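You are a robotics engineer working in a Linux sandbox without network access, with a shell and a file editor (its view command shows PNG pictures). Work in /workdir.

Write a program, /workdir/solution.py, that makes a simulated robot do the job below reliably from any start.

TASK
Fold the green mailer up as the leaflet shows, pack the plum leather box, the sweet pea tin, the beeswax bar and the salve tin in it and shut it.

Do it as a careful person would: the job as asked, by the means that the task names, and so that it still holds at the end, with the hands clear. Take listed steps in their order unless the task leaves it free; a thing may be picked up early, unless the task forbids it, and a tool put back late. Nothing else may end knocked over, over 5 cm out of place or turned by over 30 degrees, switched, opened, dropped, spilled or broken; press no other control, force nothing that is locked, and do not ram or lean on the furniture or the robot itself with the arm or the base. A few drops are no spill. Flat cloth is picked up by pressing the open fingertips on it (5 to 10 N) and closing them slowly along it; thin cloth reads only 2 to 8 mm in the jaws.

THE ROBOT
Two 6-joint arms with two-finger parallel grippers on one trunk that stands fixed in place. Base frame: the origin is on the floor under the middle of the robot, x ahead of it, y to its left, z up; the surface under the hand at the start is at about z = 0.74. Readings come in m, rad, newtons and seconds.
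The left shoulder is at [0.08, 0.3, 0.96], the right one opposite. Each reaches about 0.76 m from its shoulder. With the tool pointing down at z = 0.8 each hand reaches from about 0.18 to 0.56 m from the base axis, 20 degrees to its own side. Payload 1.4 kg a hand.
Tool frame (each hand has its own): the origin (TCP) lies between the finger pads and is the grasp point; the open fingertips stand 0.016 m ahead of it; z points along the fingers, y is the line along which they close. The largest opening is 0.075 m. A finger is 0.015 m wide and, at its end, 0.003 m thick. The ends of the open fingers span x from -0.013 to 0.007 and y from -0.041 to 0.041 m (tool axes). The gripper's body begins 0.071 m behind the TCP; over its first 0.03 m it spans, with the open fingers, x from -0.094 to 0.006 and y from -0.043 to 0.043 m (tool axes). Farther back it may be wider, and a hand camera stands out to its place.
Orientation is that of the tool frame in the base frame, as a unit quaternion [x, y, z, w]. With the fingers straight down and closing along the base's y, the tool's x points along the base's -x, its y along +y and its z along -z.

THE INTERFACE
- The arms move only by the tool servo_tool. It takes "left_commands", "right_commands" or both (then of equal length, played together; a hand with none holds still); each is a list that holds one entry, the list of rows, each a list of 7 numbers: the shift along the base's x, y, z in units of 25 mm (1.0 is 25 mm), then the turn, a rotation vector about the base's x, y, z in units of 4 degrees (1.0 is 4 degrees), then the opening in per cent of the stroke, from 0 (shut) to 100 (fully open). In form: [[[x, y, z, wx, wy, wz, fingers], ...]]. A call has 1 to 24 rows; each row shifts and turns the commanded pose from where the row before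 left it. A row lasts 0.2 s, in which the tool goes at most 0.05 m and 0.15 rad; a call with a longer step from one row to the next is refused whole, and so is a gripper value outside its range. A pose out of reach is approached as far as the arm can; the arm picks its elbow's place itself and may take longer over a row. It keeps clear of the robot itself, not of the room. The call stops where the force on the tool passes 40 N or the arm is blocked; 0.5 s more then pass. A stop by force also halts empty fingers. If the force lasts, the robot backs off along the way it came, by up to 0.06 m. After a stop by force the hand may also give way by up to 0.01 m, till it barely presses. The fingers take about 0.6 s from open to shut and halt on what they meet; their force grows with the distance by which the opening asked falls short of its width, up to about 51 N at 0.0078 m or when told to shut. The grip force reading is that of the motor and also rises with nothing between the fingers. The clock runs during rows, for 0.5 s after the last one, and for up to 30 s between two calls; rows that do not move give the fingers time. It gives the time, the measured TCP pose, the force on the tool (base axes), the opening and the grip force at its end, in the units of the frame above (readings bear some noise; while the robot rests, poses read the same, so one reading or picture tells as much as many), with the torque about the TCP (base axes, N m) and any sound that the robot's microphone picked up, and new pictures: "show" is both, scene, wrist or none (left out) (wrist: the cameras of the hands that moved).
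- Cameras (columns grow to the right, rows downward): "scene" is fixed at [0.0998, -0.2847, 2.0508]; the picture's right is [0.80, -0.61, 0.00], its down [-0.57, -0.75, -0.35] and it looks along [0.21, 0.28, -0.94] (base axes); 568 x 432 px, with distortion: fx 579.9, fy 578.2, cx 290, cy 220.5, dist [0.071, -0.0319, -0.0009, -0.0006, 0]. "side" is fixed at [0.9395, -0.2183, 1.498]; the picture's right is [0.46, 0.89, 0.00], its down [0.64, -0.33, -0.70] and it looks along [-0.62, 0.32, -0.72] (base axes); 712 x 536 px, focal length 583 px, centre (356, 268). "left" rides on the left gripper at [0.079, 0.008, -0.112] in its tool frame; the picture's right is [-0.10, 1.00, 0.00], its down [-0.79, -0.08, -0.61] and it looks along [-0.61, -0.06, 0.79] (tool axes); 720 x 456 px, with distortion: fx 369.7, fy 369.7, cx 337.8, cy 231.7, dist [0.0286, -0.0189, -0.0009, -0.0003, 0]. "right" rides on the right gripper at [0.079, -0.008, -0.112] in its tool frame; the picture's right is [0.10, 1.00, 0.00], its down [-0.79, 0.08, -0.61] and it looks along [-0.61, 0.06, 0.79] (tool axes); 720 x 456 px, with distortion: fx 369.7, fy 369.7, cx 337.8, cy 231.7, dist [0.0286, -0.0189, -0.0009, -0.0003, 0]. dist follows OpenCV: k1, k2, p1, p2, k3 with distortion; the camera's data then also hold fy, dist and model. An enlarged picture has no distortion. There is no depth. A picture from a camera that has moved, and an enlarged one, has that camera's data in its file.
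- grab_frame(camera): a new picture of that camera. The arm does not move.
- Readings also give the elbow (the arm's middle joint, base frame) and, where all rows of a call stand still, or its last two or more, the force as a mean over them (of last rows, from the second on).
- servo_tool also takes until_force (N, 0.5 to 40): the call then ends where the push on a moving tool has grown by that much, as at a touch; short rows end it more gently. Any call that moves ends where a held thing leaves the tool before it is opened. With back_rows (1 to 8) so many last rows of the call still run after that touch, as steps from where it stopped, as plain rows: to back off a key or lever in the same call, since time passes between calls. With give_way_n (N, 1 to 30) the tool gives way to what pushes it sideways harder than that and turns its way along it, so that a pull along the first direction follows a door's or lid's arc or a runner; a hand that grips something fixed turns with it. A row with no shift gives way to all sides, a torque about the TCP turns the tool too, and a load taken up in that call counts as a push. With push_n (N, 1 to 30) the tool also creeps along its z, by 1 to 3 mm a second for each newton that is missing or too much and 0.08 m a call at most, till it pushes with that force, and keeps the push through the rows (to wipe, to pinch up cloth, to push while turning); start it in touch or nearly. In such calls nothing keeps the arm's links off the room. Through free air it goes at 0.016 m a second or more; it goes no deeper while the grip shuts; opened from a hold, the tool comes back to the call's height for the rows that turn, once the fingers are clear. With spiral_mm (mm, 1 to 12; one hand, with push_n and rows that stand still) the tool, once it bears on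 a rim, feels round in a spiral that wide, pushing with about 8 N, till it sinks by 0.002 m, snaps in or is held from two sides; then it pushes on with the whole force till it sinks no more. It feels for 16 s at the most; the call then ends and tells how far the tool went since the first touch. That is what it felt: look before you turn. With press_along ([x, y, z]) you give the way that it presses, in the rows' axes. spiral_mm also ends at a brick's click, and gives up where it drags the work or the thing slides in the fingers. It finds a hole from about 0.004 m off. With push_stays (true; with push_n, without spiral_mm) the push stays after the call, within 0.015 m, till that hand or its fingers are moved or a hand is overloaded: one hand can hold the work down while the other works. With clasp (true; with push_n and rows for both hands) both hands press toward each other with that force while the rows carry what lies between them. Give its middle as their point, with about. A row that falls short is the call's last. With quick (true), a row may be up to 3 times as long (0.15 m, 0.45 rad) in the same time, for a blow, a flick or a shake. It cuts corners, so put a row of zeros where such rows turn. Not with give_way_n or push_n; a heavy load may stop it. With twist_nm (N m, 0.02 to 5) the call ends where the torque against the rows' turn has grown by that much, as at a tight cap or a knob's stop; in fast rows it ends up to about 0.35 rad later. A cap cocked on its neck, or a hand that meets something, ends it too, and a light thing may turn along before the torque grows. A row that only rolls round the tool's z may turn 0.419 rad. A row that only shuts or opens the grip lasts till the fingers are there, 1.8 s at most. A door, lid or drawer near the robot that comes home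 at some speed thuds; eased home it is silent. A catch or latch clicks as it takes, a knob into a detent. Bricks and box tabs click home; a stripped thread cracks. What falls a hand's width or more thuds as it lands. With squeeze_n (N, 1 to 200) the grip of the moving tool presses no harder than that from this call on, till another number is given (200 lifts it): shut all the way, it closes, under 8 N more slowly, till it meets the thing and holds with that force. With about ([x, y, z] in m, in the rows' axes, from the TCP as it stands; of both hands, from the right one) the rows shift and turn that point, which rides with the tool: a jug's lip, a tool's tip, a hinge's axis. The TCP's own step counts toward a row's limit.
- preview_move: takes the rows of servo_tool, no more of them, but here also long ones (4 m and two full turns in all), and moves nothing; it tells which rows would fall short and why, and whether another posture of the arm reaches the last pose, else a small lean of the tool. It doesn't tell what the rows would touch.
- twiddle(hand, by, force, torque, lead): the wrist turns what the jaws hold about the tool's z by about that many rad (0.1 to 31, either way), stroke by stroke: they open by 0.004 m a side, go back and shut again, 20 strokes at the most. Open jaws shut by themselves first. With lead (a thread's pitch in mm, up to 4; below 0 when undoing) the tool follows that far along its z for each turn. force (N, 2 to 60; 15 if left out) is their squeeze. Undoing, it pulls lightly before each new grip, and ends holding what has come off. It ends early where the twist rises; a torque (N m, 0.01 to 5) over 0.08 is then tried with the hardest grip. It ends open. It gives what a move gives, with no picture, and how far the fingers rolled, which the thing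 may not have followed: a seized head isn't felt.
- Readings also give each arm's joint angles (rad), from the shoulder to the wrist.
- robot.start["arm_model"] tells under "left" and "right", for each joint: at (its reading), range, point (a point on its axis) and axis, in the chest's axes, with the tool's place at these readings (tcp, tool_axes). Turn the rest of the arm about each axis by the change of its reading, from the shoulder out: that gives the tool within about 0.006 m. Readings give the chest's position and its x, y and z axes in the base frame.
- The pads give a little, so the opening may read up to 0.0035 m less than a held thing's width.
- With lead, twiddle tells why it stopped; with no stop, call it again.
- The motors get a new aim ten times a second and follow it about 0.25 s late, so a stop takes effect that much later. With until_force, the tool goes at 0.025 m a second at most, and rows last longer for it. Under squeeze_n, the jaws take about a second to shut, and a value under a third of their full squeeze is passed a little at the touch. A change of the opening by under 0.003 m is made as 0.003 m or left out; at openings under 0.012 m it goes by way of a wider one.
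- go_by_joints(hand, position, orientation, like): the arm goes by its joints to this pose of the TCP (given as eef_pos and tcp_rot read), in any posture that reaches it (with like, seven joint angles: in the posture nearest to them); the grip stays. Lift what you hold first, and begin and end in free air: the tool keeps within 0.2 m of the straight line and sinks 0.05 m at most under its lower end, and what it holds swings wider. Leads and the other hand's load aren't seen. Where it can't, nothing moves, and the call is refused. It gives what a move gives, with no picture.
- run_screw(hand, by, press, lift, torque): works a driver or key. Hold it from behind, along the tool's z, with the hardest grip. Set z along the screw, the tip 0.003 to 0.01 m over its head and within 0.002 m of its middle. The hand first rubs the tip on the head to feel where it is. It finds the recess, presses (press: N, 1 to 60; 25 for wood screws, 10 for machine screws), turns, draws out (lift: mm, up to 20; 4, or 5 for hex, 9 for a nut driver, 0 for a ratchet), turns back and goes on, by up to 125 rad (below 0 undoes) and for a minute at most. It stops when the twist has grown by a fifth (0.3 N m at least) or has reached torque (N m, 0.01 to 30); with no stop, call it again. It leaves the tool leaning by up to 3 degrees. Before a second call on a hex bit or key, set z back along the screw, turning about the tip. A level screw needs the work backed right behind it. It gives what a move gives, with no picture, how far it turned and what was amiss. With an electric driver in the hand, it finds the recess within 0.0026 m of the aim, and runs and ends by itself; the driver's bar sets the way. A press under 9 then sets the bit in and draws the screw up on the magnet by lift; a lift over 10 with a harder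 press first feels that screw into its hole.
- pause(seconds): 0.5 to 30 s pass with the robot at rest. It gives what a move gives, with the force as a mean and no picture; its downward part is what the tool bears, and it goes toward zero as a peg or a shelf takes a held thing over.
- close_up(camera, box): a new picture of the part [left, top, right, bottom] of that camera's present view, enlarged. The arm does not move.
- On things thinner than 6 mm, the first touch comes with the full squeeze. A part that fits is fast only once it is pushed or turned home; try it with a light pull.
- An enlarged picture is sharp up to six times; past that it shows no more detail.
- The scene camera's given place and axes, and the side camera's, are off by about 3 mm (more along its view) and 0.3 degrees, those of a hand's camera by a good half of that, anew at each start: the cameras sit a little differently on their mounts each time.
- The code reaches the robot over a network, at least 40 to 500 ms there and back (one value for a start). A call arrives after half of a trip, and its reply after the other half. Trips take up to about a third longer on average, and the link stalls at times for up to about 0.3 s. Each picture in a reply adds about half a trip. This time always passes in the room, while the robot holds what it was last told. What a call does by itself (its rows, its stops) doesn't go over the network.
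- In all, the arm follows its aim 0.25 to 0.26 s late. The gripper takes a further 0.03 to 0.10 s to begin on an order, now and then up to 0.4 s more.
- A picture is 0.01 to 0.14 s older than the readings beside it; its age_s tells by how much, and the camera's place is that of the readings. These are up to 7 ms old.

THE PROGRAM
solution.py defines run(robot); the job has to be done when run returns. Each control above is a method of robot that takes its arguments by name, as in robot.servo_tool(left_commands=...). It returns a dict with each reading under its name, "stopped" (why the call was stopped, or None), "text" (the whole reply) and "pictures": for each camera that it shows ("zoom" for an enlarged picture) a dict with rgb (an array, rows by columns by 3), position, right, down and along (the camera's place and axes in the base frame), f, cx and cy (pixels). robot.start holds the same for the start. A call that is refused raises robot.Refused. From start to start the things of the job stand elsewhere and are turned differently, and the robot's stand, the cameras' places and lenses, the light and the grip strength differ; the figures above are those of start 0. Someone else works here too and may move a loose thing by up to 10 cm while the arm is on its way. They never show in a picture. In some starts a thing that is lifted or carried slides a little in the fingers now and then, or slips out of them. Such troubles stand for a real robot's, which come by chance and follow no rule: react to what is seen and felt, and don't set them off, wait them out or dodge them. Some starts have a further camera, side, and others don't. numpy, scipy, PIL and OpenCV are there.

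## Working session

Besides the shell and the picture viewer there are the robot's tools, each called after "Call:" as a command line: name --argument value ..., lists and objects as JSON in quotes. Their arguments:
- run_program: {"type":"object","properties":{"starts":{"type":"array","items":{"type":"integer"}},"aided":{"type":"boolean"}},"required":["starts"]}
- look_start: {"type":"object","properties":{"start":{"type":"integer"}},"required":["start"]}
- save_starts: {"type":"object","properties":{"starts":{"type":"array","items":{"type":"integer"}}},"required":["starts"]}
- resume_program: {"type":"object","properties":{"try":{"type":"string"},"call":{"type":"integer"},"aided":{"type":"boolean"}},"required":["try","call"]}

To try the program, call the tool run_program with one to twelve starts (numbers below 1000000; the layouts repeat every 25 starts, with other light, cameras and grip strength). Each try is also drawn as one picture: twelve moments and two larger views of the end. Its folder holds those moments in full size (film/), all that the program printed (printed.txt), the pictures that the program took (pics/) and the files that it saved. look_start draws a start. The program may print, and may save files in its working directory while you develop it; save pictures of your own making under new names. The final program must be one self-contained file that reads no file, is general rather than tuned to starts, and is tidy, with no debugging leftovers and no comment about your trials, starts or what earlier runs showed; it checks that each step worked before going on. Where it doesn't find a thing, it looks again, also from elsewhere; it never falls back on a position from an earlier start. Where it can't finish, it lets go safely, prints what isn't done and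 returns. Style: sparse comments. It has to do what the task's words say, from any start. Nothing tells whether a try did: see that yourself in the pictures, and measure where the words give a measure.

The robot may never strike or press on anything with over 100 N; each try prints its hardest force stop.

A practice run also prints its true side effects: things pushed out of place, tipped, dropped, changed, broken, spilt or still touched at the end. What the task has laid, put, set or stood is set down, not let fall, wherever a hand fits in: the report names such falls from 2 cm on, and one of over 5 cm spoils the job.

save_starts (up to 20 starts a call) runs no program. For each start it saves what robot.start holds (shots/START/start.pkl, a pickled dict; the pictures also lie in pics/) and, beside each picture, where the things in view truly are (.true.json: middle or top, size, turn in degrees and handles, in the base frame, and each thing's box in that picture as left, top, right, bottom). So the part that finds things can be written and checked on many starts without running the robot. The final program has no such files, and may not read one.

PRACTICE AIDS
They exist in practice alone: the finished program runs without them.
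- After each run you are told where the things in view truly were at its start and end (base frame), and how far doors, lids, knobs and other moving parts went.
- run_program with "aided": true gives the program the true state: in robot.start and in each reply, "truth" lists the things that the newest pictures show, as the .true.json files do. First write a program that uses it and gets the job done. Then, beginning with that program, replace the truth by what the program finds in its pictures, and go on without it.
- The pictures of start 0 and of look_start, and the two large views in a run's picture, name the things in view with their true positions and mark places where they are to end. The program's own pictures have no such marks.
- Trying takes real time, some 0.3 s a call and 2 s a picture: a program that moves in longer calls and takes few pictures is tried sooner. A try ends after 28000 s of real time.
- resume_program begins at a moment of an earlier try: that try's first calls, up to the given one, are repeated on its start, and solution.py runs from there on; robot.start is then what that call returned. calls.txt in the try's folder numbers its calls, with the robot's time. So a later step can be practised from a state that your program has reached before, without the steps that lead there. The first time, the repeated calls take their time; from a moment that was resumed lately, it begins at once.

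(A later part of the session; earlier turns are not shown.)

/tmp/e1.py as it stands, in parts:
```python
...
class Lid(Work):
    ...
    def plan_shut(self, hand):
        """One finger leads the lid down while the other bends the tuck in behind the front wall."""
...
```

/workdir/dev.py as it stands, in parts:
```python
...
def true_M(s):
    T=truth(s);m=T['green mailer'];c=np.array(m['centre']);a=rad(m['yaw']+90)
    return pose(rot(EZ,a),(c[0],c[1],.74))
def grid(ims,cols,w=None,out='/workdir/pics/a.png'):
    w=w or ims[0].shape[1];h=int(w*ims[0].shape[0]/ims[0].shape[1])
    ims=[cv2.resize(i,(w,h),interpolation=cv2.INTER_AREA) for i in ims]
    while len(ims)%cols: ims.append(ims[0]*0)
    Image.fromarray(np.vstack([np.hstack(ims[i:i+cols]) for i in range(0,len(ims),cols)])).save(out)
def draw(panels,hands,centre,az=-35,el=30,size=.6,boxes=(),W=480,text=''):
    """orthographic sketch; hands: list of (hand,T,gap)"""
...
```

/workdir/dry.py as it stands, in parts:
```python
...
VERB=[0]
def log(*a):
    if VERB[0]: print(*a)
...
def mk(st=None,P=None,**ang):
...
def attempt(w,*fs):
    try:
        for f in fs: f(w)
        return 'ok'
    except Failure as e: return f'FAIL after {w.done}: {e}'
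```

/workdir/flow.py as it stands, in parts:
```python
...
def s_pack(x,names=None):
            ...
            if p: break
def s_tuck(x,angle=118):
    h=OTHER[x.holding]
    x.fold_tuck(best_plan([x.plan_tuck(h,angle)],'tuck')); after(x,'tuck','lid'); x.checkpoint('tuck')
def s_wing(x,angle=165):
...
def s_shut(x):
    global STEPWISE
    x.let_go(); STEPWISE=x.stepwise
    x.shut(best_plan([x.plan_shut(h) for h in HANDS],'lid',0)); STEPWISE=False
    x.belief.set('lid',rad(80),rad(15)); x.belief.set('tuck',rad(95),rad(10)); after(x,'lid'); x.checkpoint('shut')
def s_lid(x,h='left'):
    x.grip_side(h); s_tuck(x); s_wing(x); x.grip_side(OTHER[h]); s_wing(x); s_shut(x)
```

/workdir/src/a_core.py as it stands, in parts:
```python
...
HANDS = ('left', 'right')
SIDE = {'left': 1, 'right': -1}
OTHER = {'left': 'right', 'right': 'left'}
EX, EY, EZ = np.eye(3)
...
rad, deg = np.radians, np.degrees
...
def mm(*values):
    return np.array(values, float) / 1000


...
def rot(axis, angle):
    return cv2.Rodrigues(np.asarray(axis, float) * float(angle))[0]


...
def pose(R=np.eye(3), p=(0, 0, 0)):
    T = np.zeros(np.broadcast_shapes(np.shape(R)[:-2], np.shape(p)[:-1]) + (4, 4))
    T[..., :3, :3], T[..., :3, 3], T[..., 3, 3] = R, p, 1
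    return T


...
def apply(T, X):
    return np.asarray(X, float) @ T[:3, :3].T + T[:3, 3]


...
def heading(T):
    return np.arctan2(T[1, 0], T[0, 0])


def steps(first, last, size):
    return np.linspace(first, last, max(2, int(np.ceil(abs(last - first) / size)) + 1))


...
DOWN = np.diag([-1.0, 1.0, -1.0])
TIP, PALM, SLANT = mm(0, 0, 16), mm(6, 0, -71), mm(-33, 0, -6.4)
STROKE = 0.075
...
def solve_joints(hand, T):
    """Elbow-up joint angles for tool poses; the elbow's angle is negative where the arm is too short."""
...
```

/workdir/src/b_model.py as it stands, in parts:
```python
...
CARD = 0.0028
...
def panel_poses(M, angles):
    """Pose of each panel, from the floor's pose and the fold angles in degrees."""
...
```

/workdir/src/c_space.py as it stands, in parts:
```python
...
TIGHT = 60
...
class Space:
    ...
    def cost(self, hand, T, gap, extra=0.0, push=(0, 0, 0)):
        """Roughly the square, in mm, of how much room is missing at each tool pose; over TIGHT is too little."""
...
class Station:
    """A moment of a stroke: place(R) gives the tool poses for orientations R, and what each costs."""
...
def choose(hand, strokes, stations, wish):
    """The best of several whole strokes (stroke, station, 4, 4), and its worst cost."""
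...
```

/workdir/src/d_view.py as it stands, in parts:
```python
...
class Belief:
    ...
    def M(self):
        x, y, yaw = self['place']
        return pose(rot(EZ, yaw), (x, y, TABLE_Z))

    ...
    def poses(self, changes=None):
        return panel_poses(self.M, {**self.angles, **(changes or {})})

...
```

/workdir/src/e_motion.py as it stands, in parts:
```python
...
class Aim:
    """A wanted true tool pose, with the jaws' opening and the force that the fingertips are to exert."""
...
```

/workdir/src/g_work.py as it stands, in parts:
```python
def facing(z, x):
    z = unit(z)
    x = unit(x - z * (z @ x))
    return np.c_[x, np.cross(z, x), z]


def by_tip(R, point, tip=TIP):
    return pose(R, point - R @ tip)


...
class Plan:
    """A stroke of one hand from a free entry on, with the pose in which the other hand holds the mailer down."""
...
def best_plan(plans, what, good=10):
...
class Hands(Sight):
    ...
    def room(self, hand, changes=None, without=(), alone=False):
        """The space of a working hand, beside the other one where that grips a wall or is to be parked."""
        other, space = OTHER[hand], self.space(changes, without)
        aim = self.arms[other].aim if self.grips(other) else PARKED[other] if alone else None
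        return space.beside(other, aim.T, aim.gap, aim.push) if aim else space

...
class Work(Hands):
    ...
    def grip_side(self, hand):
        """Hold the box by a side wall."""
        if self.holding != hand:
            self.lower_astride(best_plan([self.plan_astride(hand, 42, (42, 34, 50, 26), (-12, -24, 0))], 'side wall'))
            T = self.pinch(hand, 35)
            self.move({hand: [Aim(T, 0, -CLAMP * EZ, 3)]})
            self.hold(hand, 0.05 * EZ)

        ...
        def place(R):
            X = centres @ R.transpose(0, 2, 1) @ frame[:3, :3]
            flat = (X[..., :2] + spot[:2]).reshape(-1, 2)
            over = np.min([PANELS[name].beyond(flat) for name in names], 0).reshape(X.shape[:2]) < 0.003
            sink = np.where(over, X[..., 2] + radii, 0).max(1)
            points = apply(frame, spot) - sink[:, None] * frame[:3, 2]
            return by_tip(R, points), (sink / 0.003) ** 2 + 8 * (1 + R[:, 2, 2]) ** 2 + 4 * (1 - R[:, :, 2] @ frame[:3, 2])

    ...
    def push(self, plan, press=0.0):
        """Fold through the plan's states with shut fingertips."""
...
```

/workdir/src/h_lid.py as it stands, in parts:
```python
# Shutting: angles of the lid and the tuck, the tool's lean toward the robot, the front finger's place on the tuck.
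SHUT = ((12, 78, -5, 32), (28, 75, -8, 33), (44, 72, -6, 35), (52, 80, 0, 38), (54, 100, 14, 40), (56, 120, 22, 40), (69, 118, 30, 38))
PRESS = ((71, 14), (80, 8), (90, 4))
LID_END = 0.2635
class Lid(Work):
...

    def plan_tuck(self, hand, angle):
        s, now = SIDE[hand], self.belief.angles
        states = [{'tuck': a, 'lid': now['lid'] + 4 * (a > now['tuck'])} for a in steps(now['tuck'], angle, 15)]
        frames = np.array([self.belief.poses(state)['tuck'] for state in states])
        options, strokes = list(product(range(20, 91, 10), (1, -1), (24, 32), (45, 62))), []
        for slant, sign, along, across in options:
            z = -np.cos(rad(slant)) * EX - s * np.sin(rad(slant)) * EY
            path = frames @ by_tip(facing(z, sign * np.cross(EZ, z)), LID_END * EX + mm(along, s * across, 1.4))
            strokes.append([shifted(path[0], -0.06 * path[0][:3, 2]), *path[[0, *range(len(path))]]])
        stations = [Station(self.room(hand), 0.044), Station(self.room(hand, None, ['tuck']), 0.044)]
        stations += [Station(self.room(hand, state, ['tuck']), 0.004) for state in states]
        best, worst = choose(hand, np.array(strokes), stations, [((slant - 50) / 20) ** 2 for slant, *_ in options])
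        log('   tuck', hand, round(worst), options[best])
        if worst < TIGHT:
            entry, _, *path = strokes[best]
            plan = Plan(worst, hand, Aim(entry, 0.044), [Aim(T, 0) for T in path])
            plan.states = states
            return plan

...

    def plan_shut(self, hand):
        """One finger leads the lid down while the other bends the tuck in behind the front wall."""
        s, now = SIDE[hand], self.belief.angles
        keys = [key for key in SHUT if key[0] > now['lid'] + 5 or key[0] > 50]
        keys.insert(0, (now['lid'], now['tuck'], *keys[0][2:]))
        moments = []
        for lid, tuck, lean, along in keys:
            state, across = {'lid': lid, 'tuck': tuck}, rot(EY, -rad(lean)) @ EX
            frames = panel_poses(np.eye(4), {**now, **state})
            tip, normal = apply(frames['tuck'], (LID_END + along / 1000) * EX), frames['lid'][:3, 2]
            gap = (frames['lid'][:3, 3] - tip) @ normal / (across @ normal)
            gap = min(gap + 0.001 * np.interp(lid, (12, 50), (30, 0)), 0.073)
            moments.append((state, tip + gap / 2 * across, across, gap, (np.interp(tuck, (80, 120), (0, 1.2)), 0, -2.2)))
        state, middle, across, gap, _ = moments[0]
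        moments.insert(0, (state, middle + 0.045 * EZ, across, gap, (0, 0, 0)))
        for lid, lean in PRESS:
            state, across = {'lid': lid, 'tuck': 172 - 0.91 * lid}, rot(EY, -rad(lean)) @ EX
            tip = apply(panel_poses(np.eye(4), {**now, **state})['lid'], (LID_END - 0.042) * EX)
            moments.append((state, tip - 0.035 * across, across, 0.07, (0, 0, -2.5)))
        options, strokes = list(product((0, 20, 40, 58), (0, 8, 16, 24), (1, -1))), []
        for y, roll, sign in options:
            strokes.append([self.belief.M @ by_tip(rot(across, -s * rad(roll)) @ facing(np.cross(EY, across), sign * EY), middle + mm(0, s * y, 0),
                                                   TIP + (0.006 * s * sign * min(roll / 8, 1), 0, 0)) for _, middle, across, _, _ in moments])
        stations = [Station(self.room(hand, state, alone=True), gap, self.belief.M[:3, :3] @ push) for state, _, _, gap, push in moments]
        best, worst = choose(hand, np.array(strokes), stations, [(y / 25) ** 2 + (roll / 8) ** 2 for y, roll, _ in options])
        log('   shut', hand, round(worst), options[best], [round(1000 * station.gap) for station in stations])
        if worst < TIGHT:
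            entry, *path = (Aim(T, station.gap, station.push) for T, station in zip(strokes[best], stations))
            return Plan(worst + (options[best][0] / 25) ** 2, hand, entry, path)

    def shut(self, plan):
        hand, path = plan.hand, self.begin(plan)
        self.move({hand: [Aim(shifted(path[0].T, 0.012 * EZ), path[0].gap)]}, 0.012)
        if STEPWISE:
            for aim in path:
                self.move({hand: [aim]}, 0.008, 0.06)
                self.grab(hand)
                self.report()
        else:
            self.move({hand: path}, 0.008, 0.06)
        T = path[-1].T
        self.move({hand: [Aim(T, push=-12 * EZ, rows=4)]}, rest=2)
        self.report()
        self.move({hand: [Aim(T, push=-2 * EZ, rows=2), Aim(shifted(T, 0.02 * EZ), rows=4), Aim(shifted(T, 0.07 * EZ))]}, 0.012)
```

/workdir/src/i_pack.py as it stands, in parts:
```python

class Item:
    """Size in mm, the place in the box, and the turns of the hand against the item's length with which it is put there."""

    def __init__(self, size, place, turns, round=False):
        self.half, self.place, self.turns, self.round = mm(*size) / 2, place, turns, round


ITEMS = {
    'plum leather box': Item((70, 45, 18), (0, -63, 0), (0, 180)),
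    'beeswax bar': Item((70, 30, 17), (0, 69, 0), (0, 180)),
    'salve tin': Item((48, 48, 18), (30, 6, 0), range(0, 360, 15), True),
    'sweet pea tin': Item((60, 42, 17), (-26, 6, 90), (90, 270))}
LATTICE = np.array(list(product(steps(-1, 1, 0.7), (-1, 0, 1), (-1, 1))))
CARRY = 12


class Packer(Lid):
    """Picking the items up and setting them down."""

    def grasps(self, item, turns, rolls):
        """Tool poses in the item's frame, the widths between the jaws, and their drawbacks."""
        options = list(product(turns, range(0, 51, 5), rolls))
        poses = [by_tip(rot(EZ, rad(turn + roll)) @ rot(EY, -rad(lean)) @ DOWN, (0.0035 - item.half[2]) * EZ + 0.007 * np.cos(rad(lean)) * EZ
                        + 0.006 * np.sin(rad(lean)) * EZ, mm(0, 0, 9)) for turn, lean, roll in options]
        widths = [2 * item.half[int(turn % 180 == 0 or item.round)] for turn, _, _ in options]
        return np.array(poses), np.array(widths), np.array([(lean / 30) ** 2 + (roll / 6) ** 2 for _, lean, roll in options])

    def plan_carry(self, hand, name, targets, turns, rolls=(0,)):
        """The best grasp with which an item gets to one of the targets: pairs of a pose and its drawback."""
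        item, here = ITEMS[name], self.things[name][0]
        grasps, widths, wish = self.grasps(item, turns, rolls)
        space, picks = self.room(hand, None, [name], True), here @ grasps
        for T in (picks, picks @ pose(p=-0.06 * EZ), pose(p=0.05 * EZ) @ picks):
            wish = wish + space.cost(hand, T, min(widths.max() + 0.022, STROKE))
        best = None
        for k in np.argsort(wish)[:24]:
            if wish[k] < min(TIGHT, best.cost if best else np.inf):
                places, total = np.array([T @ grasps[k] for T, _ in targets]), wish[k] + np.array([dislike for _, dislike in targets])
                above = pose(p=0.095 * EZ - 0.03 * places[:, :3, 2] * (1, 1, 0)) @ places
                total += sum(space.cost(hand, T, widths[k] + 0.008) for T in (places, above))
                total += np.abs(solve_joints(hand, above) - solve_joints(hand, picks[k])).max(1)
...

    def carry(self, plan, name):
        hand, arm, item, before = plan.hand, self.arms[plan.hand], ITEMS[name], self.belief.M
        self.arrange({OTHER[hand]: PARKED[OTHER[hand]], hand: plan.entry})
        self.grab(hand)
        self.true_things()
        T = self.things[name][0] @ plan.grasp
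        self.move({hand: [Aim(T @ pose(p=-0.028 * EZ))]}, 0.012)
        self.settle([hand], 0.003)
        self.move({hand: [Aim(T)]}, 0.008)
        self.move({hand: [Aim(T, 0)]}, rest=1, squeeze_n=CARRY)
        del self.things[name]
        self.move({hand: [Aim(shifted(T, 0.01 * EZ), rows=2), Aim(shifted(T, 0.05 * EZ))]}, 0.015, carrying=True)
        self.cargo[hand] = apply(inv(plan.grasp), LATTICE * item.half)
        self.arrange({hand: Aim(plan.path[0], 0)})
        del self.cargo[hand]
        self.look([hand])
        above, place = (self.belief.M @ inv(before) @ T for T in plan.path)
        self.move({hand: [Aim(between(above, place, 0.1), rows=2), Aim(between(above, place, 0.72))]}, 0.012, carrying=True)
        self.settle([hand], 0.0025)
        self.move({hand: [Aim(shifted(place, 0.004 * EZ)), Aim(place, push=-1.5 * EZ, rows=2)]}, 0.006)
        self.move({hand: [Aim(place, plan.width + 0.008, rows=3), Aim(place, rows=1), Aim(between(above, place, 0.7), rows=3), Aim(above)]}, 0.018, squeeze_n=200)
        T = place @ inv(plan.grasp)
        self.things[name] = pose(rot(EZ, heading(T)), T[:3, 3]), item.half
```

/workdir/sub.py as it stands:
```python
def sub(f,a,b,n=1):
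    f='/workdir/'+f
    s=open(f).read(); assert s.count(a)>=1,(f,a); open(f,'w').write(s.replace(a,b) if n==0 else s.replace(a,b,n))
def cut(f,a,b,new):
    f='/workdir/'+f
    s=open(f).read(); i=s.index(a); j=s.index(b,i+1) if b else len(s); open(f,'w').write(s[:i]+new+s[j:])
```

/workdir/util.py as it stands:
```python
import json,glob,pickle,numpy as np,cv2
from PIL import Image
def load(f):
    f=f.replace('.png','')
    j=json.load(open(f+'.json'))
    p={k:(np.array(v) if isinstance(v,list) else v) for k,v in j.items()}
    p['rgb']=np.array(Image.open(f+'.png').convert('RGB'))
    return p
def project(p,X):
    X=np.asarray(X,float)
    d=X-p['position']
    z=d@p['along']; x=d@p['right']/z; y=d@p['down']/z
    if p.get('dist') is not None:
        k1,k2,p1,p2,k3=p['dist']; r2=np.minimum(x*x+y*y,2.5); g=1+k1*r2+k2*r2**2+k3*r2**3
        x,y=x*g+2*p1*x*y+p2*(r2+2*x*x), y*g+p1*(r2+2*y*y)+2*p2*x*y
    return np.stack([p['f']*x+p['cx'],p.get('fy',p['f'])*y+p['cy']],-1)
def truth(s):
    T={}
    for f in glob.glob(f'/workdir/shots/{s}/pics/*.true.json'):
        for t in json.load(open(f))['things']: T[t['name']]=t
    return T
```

```bash
cd /workdir; cat > /tmp/e3.py <<'E'
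from sub import *
sub('src/h_lid.py',"def plan_tuck(self, hand, angle):","def plan_tuck(self, hand, angle, lid):")
sub('src/h_lid.py',"[{'tuck': a, 'lid': now['lid'] + 4 * (a > now['tuck'])} for a in steps(now['tuck'], angle, 15)]","[{'tuck': a, 'lid': np.interp(a, (max(40, now['tuck']), angle), (now['lid'], lid))} for a in steps(now['tuck'], angle, 13)]")
sub('src/h_lid.py',"product(range(20, 91, 10), (1, -1), (24, 32), (45, 62))","product(range(20, 86, 5), (1, -1), (24, 34), (45, 66))")
E
python3 /tmp/e3.py; cat > t9.py <<'E'
from dry import *
BOX=dict(front=87,back=87,Lfe=90,Rfe=90,Lbe=90,Rbe=90,Louter=90,Router=90,Ltop=90,Rtop=90,Linner=90,Rinner=90)
VERB[0]=1
for P in ((.407,-.008,-2),(.39,0,0),(.42,0,0),(.40,.04,0),(.40,0,8)):
  for h in HANDS:
    w=mk(None,P,**BOX); w.grip_side(OTHER[h]); print(P,h)
    for v in ((110,-15),(105,-10),(100,-15),(95,-20),(88,-20)): w.plan_tuck(h,*v)
w=mk(22,(.407,-.008,-2),**BOX); s_pack(w,list(ITEMS)[:2])
sp=w.room('right',None,['salve tin'],True)
for x in (30,25,20):
  for lean in range(25,51,5):
    T=w.M@by_tip(rot(EY,-rad(lean))@DOWN,mm(x,6,2.8+12.5),mm(0,0,9))
    print(x,lean,sp.cost('right',np.array([T,pose(p=0.095 * EZ - 0.03 * T[:3, 2] * (1, 1, 0))@T]),.056).round())
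E
python3 t9.py
```

```text
wall clock 02:55:48
   astride right 0 (34, -12)
(0.407, -0.008, -2) left
   tuck left 2 (60, 1, 34, 66)
   tuck left 3 (60, 1, 24, 66)
   tuck left 0 (50, 1, 24, 66)
   tuck left 0 (50, 1, 24, 66)
   tuck left 0 (50, 1, 24, 66)
wall clock 02:55:48
   astride left 0 (34, -12)
(0.407, -0.008, -2) right
   tuck right 12 (65, -1, 34, 66)
   tuck right 14 (65, -1, 34, 66)
   tuck right 0 (50, 1, 24, 45)
   tuck right 0 (50, 1, 24, 45)
   tuck right 0 (50, 1, 24, 45)
wall clock 02:55:49
   astride right 0 (34, 0)
(0.39, 0, 0) left
   tuck left 19 (65, 1, 34, 66)
   tuck left 26 (65, 1, 34, 66)
   tuck left 0 (50, 1, 24, 66)
   tuck left 0 (50, 1, 24, 66)
   tuck left 0 (50, 1, 24, 66)
wall clock 02:55:49
   astride left 0 (34, 0)
(0.39, 0, 0) right
   tuck right 19 (65, -1, 34, 66)
   tuck right 26 (65, -1, 34, 66)
   tuck right 0 (50, 1, 24, 45)
   tuck right 0 (50, 1, 24, 45)
   tuck right 0 (50, 1, 24, 45)
wall clock 02:55:50
   astride right 0 (42, -12)
(0.42, 0, 0) left
   tuck left 1 (60, 1, 34, 66)
   tuck left 3 (60, 1, 34, 66)
   tuck left 0 (50, 1, 24, 66)
   tuck left 0 (50, 1, 24, 66)
   tuck left 0 (50, 1, 24, 66)
wall clock 02:55:50
   astride left 0 (42, -12)
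(0.42, 0, 0) right
   tuck right 1 (60, -1, 34, 66)
   tuck right 3 (60, -1, 34, 66)
   tuck right 0 (50, -1, 24, 66)
   tuck right 0 (50, -1, 24, 66)
   tuck right 0 (50, -1, 24, 66)
wall clock 02:55:50
   astride right 0 (34, -12)
(0.4, 0.04, 0) left
   tuck left 14 (65, 1, 34, 66)
   tuck left 19 (65, 1, 34, 66)
   tuck left 0 (50, 1, 34, 45)
   tuck left 0 (50, 1, 34, 45)
   tuck left 0 (50, 1, 34, 45)
wall clock 02:55:51
   astride left 0 (34, -12)
(0.4, 0.04, 0) right
   tuck right 4 (80, 1, 24, 45)
   tuck right 11 (80, 1, 24, 45)
   tuck right 0 (50, 1, 24, 45)
   tuck right 0 (50, 1, 24, 45)
   tuck right 0 (50, 1, 24, 45)
wall clock 02:55:52
   astride right 0 (42, -12)
(0.4, 0, 8) left
   tuck left 56 (85, -1, 24, 45)
   tuck left 81 (85, -1, 24, 45)
   tuck left 0 (50, -1, 24, 45)
   tuck left 0 (50, -1, 24, 45)
   tuck left 0 (50, -1, 24, 45)
wall clock 02:55:52
   astride left 0 (34, 0)
(0.4, 0, 8) right
   tuck right 84 (50, -1, 24, 45)
   tuck right 78 (55, -1, 24, 45)
   tuck right 57 (55, -1, 24, 45)
   tuck right 38 (55, -1, 24, 45)
   tuck right 37 (55, -1, 24, 45)
wall clock 02:55:52
   carry right plum leather box (10, array([ 0.5 , -0.21, -0.84]))
CK plum 26
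   carry left beeswax bar (8, array([ 0.42,  0.16, -0.89]))
CK beeswax 49
30 25 [899.  50.]
30 30 [347.   0.]
30 35 [48.  0.]
30 40 [0. 0.]
30 45 [3. 0.]
30 50 [19.  0.]
25 25 [649.   1.]
25 30 [134.   0.]
25 35 [2. 0.]
25 40 [0. 0.]
25 45 [0. 0.]
25 50 [10.  0.]
20 25 [323.   0.]
20 30 [28.  0.]
20 35 [0. 0.]
20 40 [0. 0.]
20 45 [0. 0.]
20 50 [10.  0.]
```

```bash
cd /workdir; cat > /tmp/e4.py <<'E'
from sub import *
f='src/i_pack.py'
cut(f,"class Item:","    def carry(",'''class Item:
    """Size in mm, the place in the box, and the turns of the jaws against the item's width with which it is put there."""

    def __init__(self, size, place, turns):
        self.half, self.place, self.turns, self.round = mm(*size) / 2, mm(*place, 0), turns, size[0] == size[1]

    def width(self, turn):
        return 2 * self.half[int(turn % 180 == 0)]


ITEMS = {
    'plum leather box': Item((70, 45, 18), (0, -63), (0, 180)),
    'beeswax bar': Item((70, 30, 17), (0, 69), (0, 180)),
    'salve tin': Item((48, 48, 18), (30, 6), range(0, 360, 15)),
    'sweet pea tin': Item((60, 42, 17), (-26, 6), (90, 270))}
LATTICE = np.array(list(product(steps(-1, 1, 0.7), (-1, 0, 1), (-1, 1))))
LEANS = np.arange(0, 56, 5)
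GRASPS = np.array([by_tip(rot(EY, -a) @ DOWN, mm(0, 0, -5 + 7 * np.cos(a) + 6 * np.sin(a)), mm(0, 0, 9)) for a in rad(LEANS)])
CARRY = 12


class Packer(Lid):
    """Picking the items up and setting them down."""

    def plan_carry(self, hand, name, targets, turns, swings=(0,)):
        """The best grasp with which an item gets to one of the targets: pairs of a pose, y along the jaws, and its drawback."""
        item, space = ITEMS[name], self.room(hand, None, [name], True)
        width = max(map(item.width, turns))

        def costs(gap, *poses):
            return sum(space.cost(hand, T.reshape(-1, 4, 4), min(gap, STROKE)).reshape(T.shape[:2]) for T in poses)

        options = list(product(turns, swings))
        picks = np.array([self.things[name][0] @ pose(rot(EZ, rad(turn + swing))) @ GRASPS for turn, swing in options])
        taking = costs(width + 0.022, picks, picks @ pose(p=-0.06 * EZ), pose(p=0.05 * EZ) @ picks) + [[(swing / 5) ** 2] for _, swing in options]
        places = np.array([T @ GRASPS for T, _ in targets])
        above = pose(p=0.095 * EZ - 0.03 * places[..., :3, 2] * (1, 1, 0)) @ places
        setting = costs(width + 0.008, places, above) + [[dislike] for _, dislike in targets]
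        total = taking[:, None] + setting + (LEANS / 30) ** 2 + np.abs(solve_joints(hand, picks)[:, None] - solve_joints(hand, above)).max(-1)
        i, j, lean = np.unravel_index(total.argmin(), total.shape)
        log('   carry', hand, name, round(total.min()), options[i], LEANS[lean], round(taking[i, lean]), round(setting[j, lean]), j)
        if total.min() < TIGHT:
            turn, swing = options[i]
            plan = Plan(total.min(), hand, Aim(picks[i, lean] @ pose(p=-0.06 * EZ), min(item.width(turn) + 0.024, STROKE)), [above[j, lean], places[j, lean]])
            plan.pick, plan.grasp = (pose(rot(EZ, rad(turn + a))) @ GRASPS[lean] for a in (swing, 0))
            plan.width = item.width(turn)
            return plan

    def plan_pack(self, hand, name):
        item, targets = ITEMS[name], []
        half = np.array([item.width(item.turns[0] + 90), item.width(item.turns[0]), 2 * item.half[2]]) / 2
        for swing, pitch, tilt in product((0, -7, 7), (0, -9, 9), (0, 5, 10) if abs(item.place[1]) > 0.03 else (0,)):
            R = rot(EX, np.sign(item.place[1]) * rad(tilt)) @ rot(EY, rad(pitch)) @ rot(EZ, rad(swing))
            targets.append((self.belief.M @ pose(R, item.place + (CARD + np.abs(R[2]) @ half) * EZ), (swing / 3) ** 2 + (pitch / 3) ** 2 + (tilt / 6) ** 2))
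        return self.plan_carry(hand, name, targets, item.turns, (0,) if item.round else (0, -8, 8))

    def plan_fetch(self, hand, name):
        """A way to bring an item that lies awkwardly to a free spot beside the box."""
        item, space, targets = ITEMS[name], self.space(None, [name]), []
        for x, y in product(mm(-40, 10, 60), mm(200, 250, 300)):
            spot = apply(self.home, (x, SIDE[hand] * y, item.half[2]))
            if space.room(np.array([spot + 0.06 * EZ]), 0.1)[0] > 0.068:
                dislike = (np.linalg.norm(spot[:2] - (0.4, 0.27 * SIDE[hand])) / 0.04) ** 2
                targets += [(pose(rot(EZ, rad(turn)), spot), dislike) for turn in (-50, 50)]
        turns = item.turns if item.round else [turn for turn in range(0, 360, 90) if item.width(turn) < 0.065]
        return targets and self.plan_carry(hand, name, targets, turns, (0,) if item.round else (0, -9, 9, -18, 18))

''')
sub(f,"T = self.things[name][0] @ plan.grasp","T = self.things[name][0] @ plan.pick")
sub('flow.py',"def s_tuck(x,angle=118):","def s_tuck(x):")
sub('flow.py',"[x.plan_tuck(h,angle)],'tuck')","(x.plan_tuck(h,*v) for v in ((110,-13),(102,-15),(96,-20))),'tuck',15)")
E
python3 /tmp/e4.py; cat > t9.py <<'E'
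from dry import *
BOX=dict(front=87,back=87,Lfe=90,Rfe=90,Lbe=90,Rbe=90,Louter=90,Router=90,Ltop=90,Rtop=90,Linner=90,Rinner=90)
VERB[0]=1
w=mk(22,(.407,-.008,-2),**BOX)
t=time.time()
print(attempt(w,s_pack),time.time()-t)
print(attempt(w,lambda w:s_lid(w,'right')),time.time()-t,w.t)
VERB[0]=0
for s in range(25):
    M=true_M(s); w=mk(s,(np.clip(M[0,3],.39,.42),np.clip(M[1,3],-.04,.04),np.clip(deg(heading(M)),-5,5)),**BOX); t=time.time()
    w.bounds=mm(280,280,440); L=[]; w.checkpoint=lambda n:L.append(n)
    print(s,attempt(w,s_pack),L,round(w.t),round(time.time()-t))
E
python3 t9.py
```

```text
wall clock 02:56:37
   carry right plum leather box 10 (0, 8) 25 4 5 2
CK plum 27
   carry left beeswax bar 8 (0, 0) 25 0 6 2
CK beeswax 49
   carry right salve tin 3 (90, 0) 40 0 0 0
CK salve 75
   carry left sweet pea tin 19 (90, 8) 20 17 0 0
CK sweet 105
ok 8.007768154144287
   astride right 0 (34, -12)
   tuck left 11 (65, 1, 34, 66)
CK tuck 133
CK leftwing 144
   astride left 5 (50, 0)
CK rightwing 177
   shut left 10000 (0, 0, 1) [56, 56, 63, 57, 55, 59, 51, 43, 44, 70, 70, 70]
   shut right 318 (58, 24, 1) [56, 56, 63, 57, 55, 59, 51, 43, 44, 70, 70, 70]
FAIL after rightwing: no hand can get at the lid 15.947681188583374 181.4
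0 ok ['plumfetch', 'plum', 'beeswaxfetch', 'beeswax', 'salve', 'sweet'] 136 4
1 ok ['plum', 'beeswax', 'salve', 'sweet'] 96 4
2 ok ['plum', 'beeswax', 'salve', 'sweet'] 102 4
3 ok ['plumfetch', 'plum', 'beeswax', 'salve', 'sweet'] 116 4
4 ok ['plumfetch', 'plum', 'beeswax', 'salve', 'sweet'] 117 5
5 ok ['plum', 'beeswax', 'salve', 'sweet'] 96 4
6 ok ['plum', 'beeswax', 'salve', 'sweet'] 96 4
7 ok ['plum', 'beeswax', 'salve', 'sweet'] 100 6
8 ok ['plum', 'beeswax', 'salve', 'sweet'] 101 4
9 ok ['plum', 'beeswax', 'salve', 'sweet'] 99 6
10 ok ['plum', 'beeswax', 'salve', 'sweet'] 100 6
11 ok ['plum', 'beeswax', 'salve', 'sweet'] 98 4
12 ok ['plum', 'beeswaxfetch', 'beeswax', 'salve', 'sweet'] 120 4
13 ok ['plum', 'beeswax', 'salve', 'sweet'] 101 5
14 ok ['plum', 'beeswaxfetch', 'beeswax', 'salvefetch', 'salve', 'sweet'] 138 5
15 ok ['plum', 'beeswax', 'salve', 'sweet'] 101 5
16 ok ['plum', 'beeswax', 'salve', 'sweet'] 95 5
17 ok ['plum', 'beeswax', 'salve', 'sweet'] 106 5
18 ok ['plum', 'beeswax', 'salve', 'sweet'] 102 5
19 ok ['plum', 'beeswaxfetch', 'beeswax', 'salve', 'sweetfetch', 'sweet'] 137 4
20 ok ['plum', 'beeswax', 'salve', 'sweet'] 103 4
21 ok ['plum', 'beeswax', 'salve', 'sweetfetch', 'sweet'] 121 3
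22 ok ['plum', 'beeswax', 'salve', 'sweet'] 102 5
23 ok ['plum', 'beeswax', 'salvefetch', 'salve', 'sweet'] 118 4
24 FAIL after : no hand can get at the plum leather box [] 3 0
```

```bash
cd /workdir; cat > t9.py <<'E'
from dry import *
import dry
BOX=dict(front=87,back=87,Lfe=90,Rfe=90,Lbe=90,Rbe=90,Louter=90,Router=90,Ltop=90,Rtop=90,Linner=90,Rinner=90,Lwing=86,Rwing=86,tuck=54)
VERB[0]=1
w=mk(None,(.407,-.008,-2),**BOX)
old=dry.choose
def ch(hand,strokes,stations,wish):
    C=np.array([st.space.cost(hand,strokes[:,k],st.gap,push=st.push) for k,st in enumerate(stations)]).T
    for i in np.argsort(np.minimum(C,300).sum(1))[:5]: print(i,C[i].round().astype(int).tolist())
    i=np.argmin(np.minimum(C,300).sum(1)); print(deg(solve_joints(hand,strokes[i])).round().astype(int).tolist())
    ims=[]
    for k in (1,3,5,7,8,11): ims+=[draw(stations[k].space.panels,[(hand,strokes[i,k],stations[k].gap)],w.M[:3,3]+.14*EZ,az=90 if hand=='right' else -90,el=0,size=.45,text=str(k))]
    grid(ims,3)
    return old(hand,strokes,stations,wish)
dry.choose=ch
for h in HANDS: w.plan_shut(h)
E
python3 t9.py
```

```text
wall clock 02:59:03
30 [10000, 10000, 46, 0, 0, 0, 0, 0, 0, 0, 0, 0]
22 [10000, 10000, 110, 0, 0, 0, 0, 0, 0, 0, 0, 0]
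31 [10000, 68, 0, 3, 18, 33, 45, 35, 35, 71, 74, 71]
6 [10000, 10000, 10000, 0, 0, 0, 0, 0, 0, 0, 0, 0]
14 [10000, 10000, 10000, 0, 0, 0, 0, 0, 0, 0, 0, 0]
[[27, 57, -78, 194, 66, -63], [27, 62, -67, 179, 66, -63], [28, 49, 40, 84, 66, -61], [30, 40, 61, 74, 65, -59], [32, 31, 82, 60, 66, -57], [34, 25, 95, 47, 70, -55], [38, 16, 112, 27, 79, -54], [40, 14, 120, 15, 84, -55], [44, 13, 131, -2, 90, -55], [40, 16, 119, 19, 79, -53], [39, 20, 115, 25, 75, -52], [38, 23, 113, 27, 73, -53]]
   shut left 10000 (0, 0, 1) [56, 56, 63, 57, 55, 59, 51, 43, 44, 70, 70, 70]
31 [10000, 10000, 0, 0, 0, 0, 0, 0, 0, 0, 0, 0]
23 [10000, 10000, 1, 0, 0, 0, 0, 0, 0, 0, 0, 0]
15 [10000, 10000, 14, 0, 0, 0, 0, 0, 0, 0, 0, 0]
29 [10000, 10000, 186, 0, 0, 0, 0, 0, 0, 0, 0, 0]
7 [10000, 10000, 195, 0, 0, 0, 0, 0, 0, 0, 0, 0]
[[25, 57, -71, 188, 66, -61], [25, 61, -61, 173, 66, -61], [26, 43, 51, 78, 67, -59], [28, 35, 68, 70, 65, -57], [31, 27, 87, 57, 67, -54], [33, 22, 99, 44, 71, -52], [37, 14, 115, 25, 80, -51], [39, 11, 123, 14, 85, -52], [43, 11, 134, -2, 92, -52], [39, 14, 122, 18, 81, -50], [38, 17, 118, 23, 77, -49], [37, 21, 116, 25, 74, -50]]
   shut right 318 (58, 24, 1) [56, 56, 63, 57, 55, 59, 51, 43, 44, 70, 70, 70]
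```

View /workdir/pics/a.png

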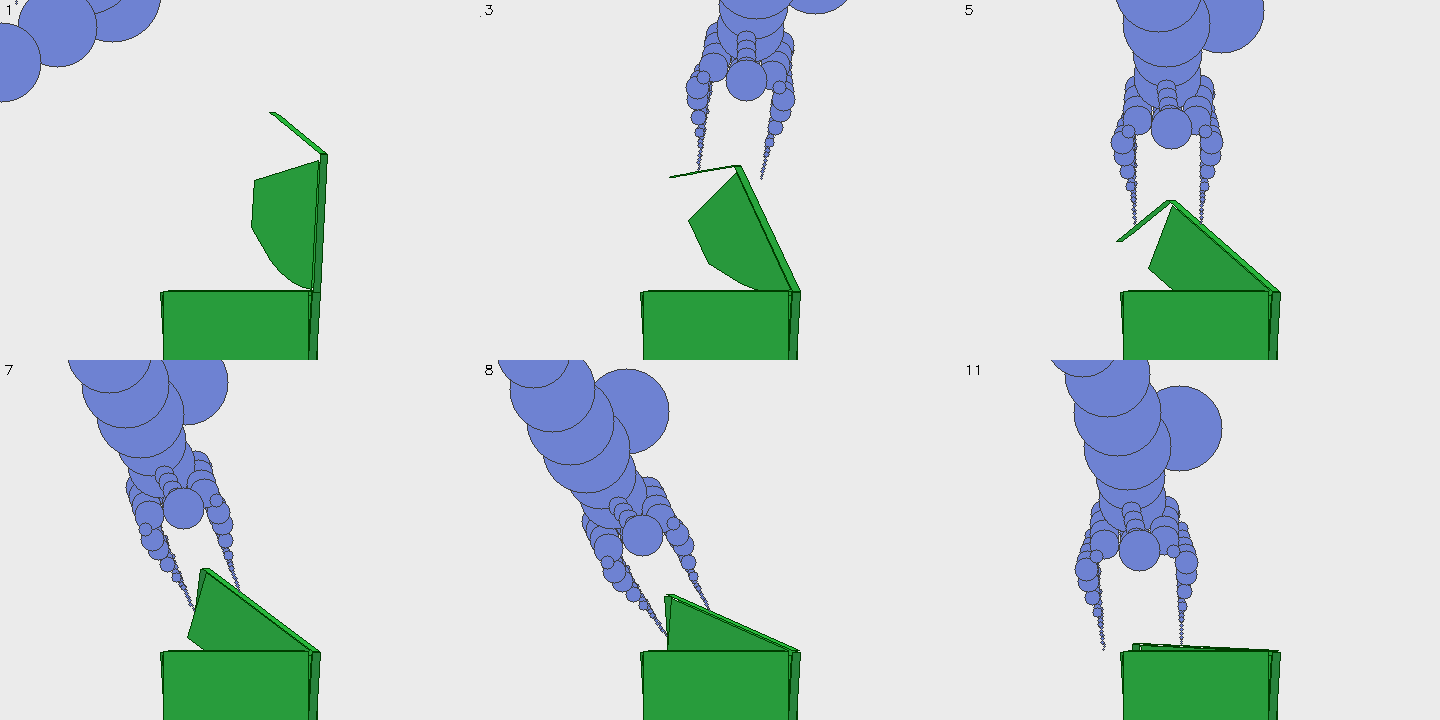

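```bash
cd /workdir; cat > /tmp/e5.py <<'E'
from sub import *
f='src/h_lid.py'
cut(f,"    def plan_shut(","    def shut(",'''    def shutting(self, slope):
        """Moments of shutting: fold angles, the point between the fingertips, the jaws' line and opening, the push.

        While the lid is high, the tool leans toward the robot by up to this slope more."""
        now, moments = self.belief.angles, []
        fallen = now['back'] - 90
        keys = [key for key in SHUT if key[0] > min(now['lid'] + fallen + 5, 50)]
        for lid, tuck, lean, along in [(now['lid'] + fallen, now['tuck'], *keys[0][2:]), *keys]:
            state, high = {'lid': lid - fallen, 'tuck': tuck}, np.interp(lid, (0, 44), (1, 0))
            frames, across = panel_poses(np.eye(4), {**now, **state}), rot(EY, -rad(lean + high * slope)) @ EX
            tip, normal = apply(frames['tuck'], (LID_END + along / 1000) * EX), frames['lid'][:3, 2]
            gap = min(max((frames['lid'][:3, 3] - tip) @ normal / (across @ normal), 0.03) + 0.04 * high, 0.073)
            moments.append((state, tip + gap / 2 * across, across, gap, (np.interp(tuck, (80, 120), (0, 1.2)), 0, -2.2)))
        state, middle, across, gap, _ = moments[0]
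        moments.insert(0, (state, middle + mm(-10, 0, 36), across, gap, (0, 0, 0)))
        for lid, lean in PRESS:
            state, across = {'lid': lid - fallen, 'tuck': 166 - 0.85 * lid}, rot(EY, -rad(lean)) @ EX
            tip = apply(panel_poses(np.eye(4), {**now, **state})['lid'], (LID_END - 0.04) * EX)
            moments.append((state, tip - 0.035 * across, across, 0.07, (0, 0, -2.5)))
        return moments

    def plan_shut(self, hand, slope):
        """One finger leads the lid down while the other bends the tuck in behind the front wall."""
        M, s, moments = self.belief.M, SIDE[hand], self.shutting(slope)
        options, strokes = list(product((0, 20, 40), (0, 10, 20, 30), (0, 10, 20), (1, -1))), []
        for y, first, last, sign in options:
            rolls = np.interp([state['lid'] for state, *_ in moments], (0, 50), (first, last))
            strokes.append([M @ by_tip(rot(across, -s * rad(roll)) @ facing(np.cross(EY, across), sign * EY), middle + mm(0, s * y, 0),
                                       TIP + (0.006 * s * sign * min(roll / 8, 1), 0, 0)) for (_, middle, across, _, _), roll in zip(moments, rolls)])
        stations = [Station(self.room(hand, state, alone=True), gap, M[:3, :3] @ push) for state, _, _, gap, push in moments]
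        wish = [(y / 20) ** 2 + (first / 15) ** 2 + (last / 8) ** 2 + (slope / 15) ** 2 for y, first, last, _ in options]
        best, worst = choose(hand, np.array(strokes), stations, wish)
        log('   shut', hand, slope, round(worst), options[best], [round(1000 * station.gap) for station in stations])
        if worst < TIGHT:
            entry, *path = (Aim(T, station.gap, station.push) for T, station in zip(strokes[best], stations))
            return Plan(worst + wish[best], hand, entry, path)

''')
sub('flow.py',"[x.plan_shut(h) for h in HANDS]","[x.plan_shut(h,a) for a in (15,25,35) for h in HANDS]")
sub(f,"SHUT = ((12, 78, -5, 32), (28, 75, -8, 33)","SHUT = ((12, 76, -5, 32), (28, 73, -8, 33)")
E
python3 /tmp/e5.py; cat > t9.py <<'E'
from dry import *
import dry
BOX=dict(front=87,back=87,Lfe=90,Rfe=90,Lbe=90,Rbe=90,Louter=90,Router=90,Ltop=90,Rtop=90,Linner=90,Rinner=90,Lwing=86,Rwing=86,tuck=54)
VERB[0]=1
for P in ((.407,-.008,-2),(.42,0,0),(.39,.04,5),(.43,0,0)):
  w=mk(None,P,**BOX); print(P)
  for a in (15,25,35):
    for h in HANDS: p=w.plan_shut(h,a)
w=mk(None,(.407,-.008,-2),**BOX); p=best_plan([w.plan_shut(h,a) for a in (15,25,35) for h in HANDS],'',0)
S=w.shutting(25); ims=[]
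for k in (0,1,2,4,7,8): ims+=[draw(w.belief.poses(S[k+1][0]),[(p.hand,p.path[k].T,p.path[k].gap)],w.M[:3,3]+.16*EZ,az=90 if p.hand=='right' else -90,el=0,size=.45,text=str(k))]
grid(ims,3)
E
python3 t9.py
```

```text
wall clock 02:59:38
(0.407, -0.008, -2)
   shut left 15 0 (20, 30, 10, 1) [70, 70, 61, 52, 53, 63, 54, 44, 46, 70, 70, 70]
   shut right 15 0 (0, 30, 10, -1) [70, 70, 61, 52, 53, 63, 54, 44, 46, 70, 70, 70]
   shut left 25 0 (0, 20, 10, 1) [70, 70, 61, 51, 53, 63, 54, 44, 46, 70, 70, 70]
   shut right 25 0 (0, 20, 10, -1) [70, 70, 61, 51, 53, 63, 54, 44, 46, 70, 70, 70]
   shut left 35 0 (0, 10, 10, 1) [72, 72, 62, 50, 53, 63, 54, 44, 46, 70, 70, 70]
   shut right 35 0 (0, 10, 10, -1) [72, 72, 62, 50, 53, 63, 54, 44, 46, 70, 70, 70]
wall clock 02:59:39
(0.42, 0, 0)
   shut left 15 0 (40, 30, 10, 1) [70, 70, 61, 52, 53, 63, 54, 44, 46, 70, 70, 70]
   shut right 15 0 (40, 30, 10, -1) [70, 70, 61, 52, 53, 63, 54, 44, 46, 70, 70, 70]
   shut left 25 0 (0, 20, 10, 1) [70, 70, 61, 51, 53, 63, 54, 44, 46, 70, 70, 70]
   shut right 25 0 (0, 20, 10, -1) [70, 70, 61, 51, 53, 63, 54, 44, 46, 70, 70, 70]
   shut left 35 0 (0, 10, 10, 1) [72, 72, 62, 50, 53, 63, 54, 44, 46, 70, 70, 70]
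   shut right 35 0 (0, 10, 10, -1) [72, 72, 62, 50, 53, 63, 54, 44, 46, 70, 70, 70]
wall clock 02:59:40
(0.39, 0.04, 5)
   shut left 15 0 (0, 20, 0, 1) [70, 70, 61, 52, 53, 63, 54, 44, 46, 70, 70, 70]
   shut right 15 0 (40, 30, 10, -1) [70, 70, 61, 52, 53, 63, 54, 44, 46, 70, 70, 70]
   shut left 25 0 (0, 10, 0, 1) [70, 70, 61, 51, 53, 63, 54, 44, 46, 70, 70, 70]
   shut right 25 0 (20, 20, 10, -1) [70, 70, 61, 51, 53, 63, 54, 44, 46, 70, 70, 70]
   shut left 35 0 (0, 0, 0, 1) [72, 72, 62, 50, 53, 63, 54, 44, 46, 70, 70, 70]
   shut right 35 0 (0, 10, 10, -1) [72, 72, 62, 50, 53, 63, 54, 44, 46, 70, 70, 70]
wall clock 02:59:41
(0.43, 0, 0)
   shut left 15 27 (40, 30, 10, 1) [70, 70, 61, 52, 53, 63, 54, 44, 46, 70, 70, 70]
   shut right 15 27 (40, 30, 10, -1) [70, 70, 61, 52, 53, 63, 54, 44, 46, 70, 70, 70]
   shut left 25 0 (20, 20, 10, 1) [70, 70, 61, 51, 53, 63, 54, 44, 46, 70, 70, 70]
   shut right 25 0 (20, 20, 10, -1) [70, 70, 61, 51, 53, 63, 54, 44, 46, 70, 70, 70]
   shut left 35 0 (20, 10, 10, 1) [72, 72, 62, 50, 53, 63, 54, 44, 46, 70, 70, 70]
   shut right 35 0 (20, 10, 10, -1) [72, 72, 62, 50, 53, 63, 54, 44, 46, 70, 70, 70]
wall clock 02:59:42
   shut left 15 0 (20, 30, 10, 1) [70, 70, 61, 52, 53, 63, 54, 44, 46, 70, 70, 70]
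   shut right 15 0 (0, 30, 10, -1) [70, 70, 61, 52, 53, 63, 54, 44, 46, 70, 70, 70]
   shut left 25 0 (0, 20, 10, 1) [70, 70, 61, 51, 53, 63, 54, 44, 46, 70, 70, 70]
   shut right 25 0 (0, 20, 10, -1) [70, 70, 61, 51, 53, 63, 54, 44, 46, 70, 70, 70]
   shut left 35 0 (0, 10, 10, 1) [72, 72, 62, 50, 53, 63, 54, 44, 46, 70, 70, 70]
   shut right 35 0 (0, 10, 10, -1) [72, 72, 62, 50, 53, 63, 54, 44, 46, 70, 70, 70]
```

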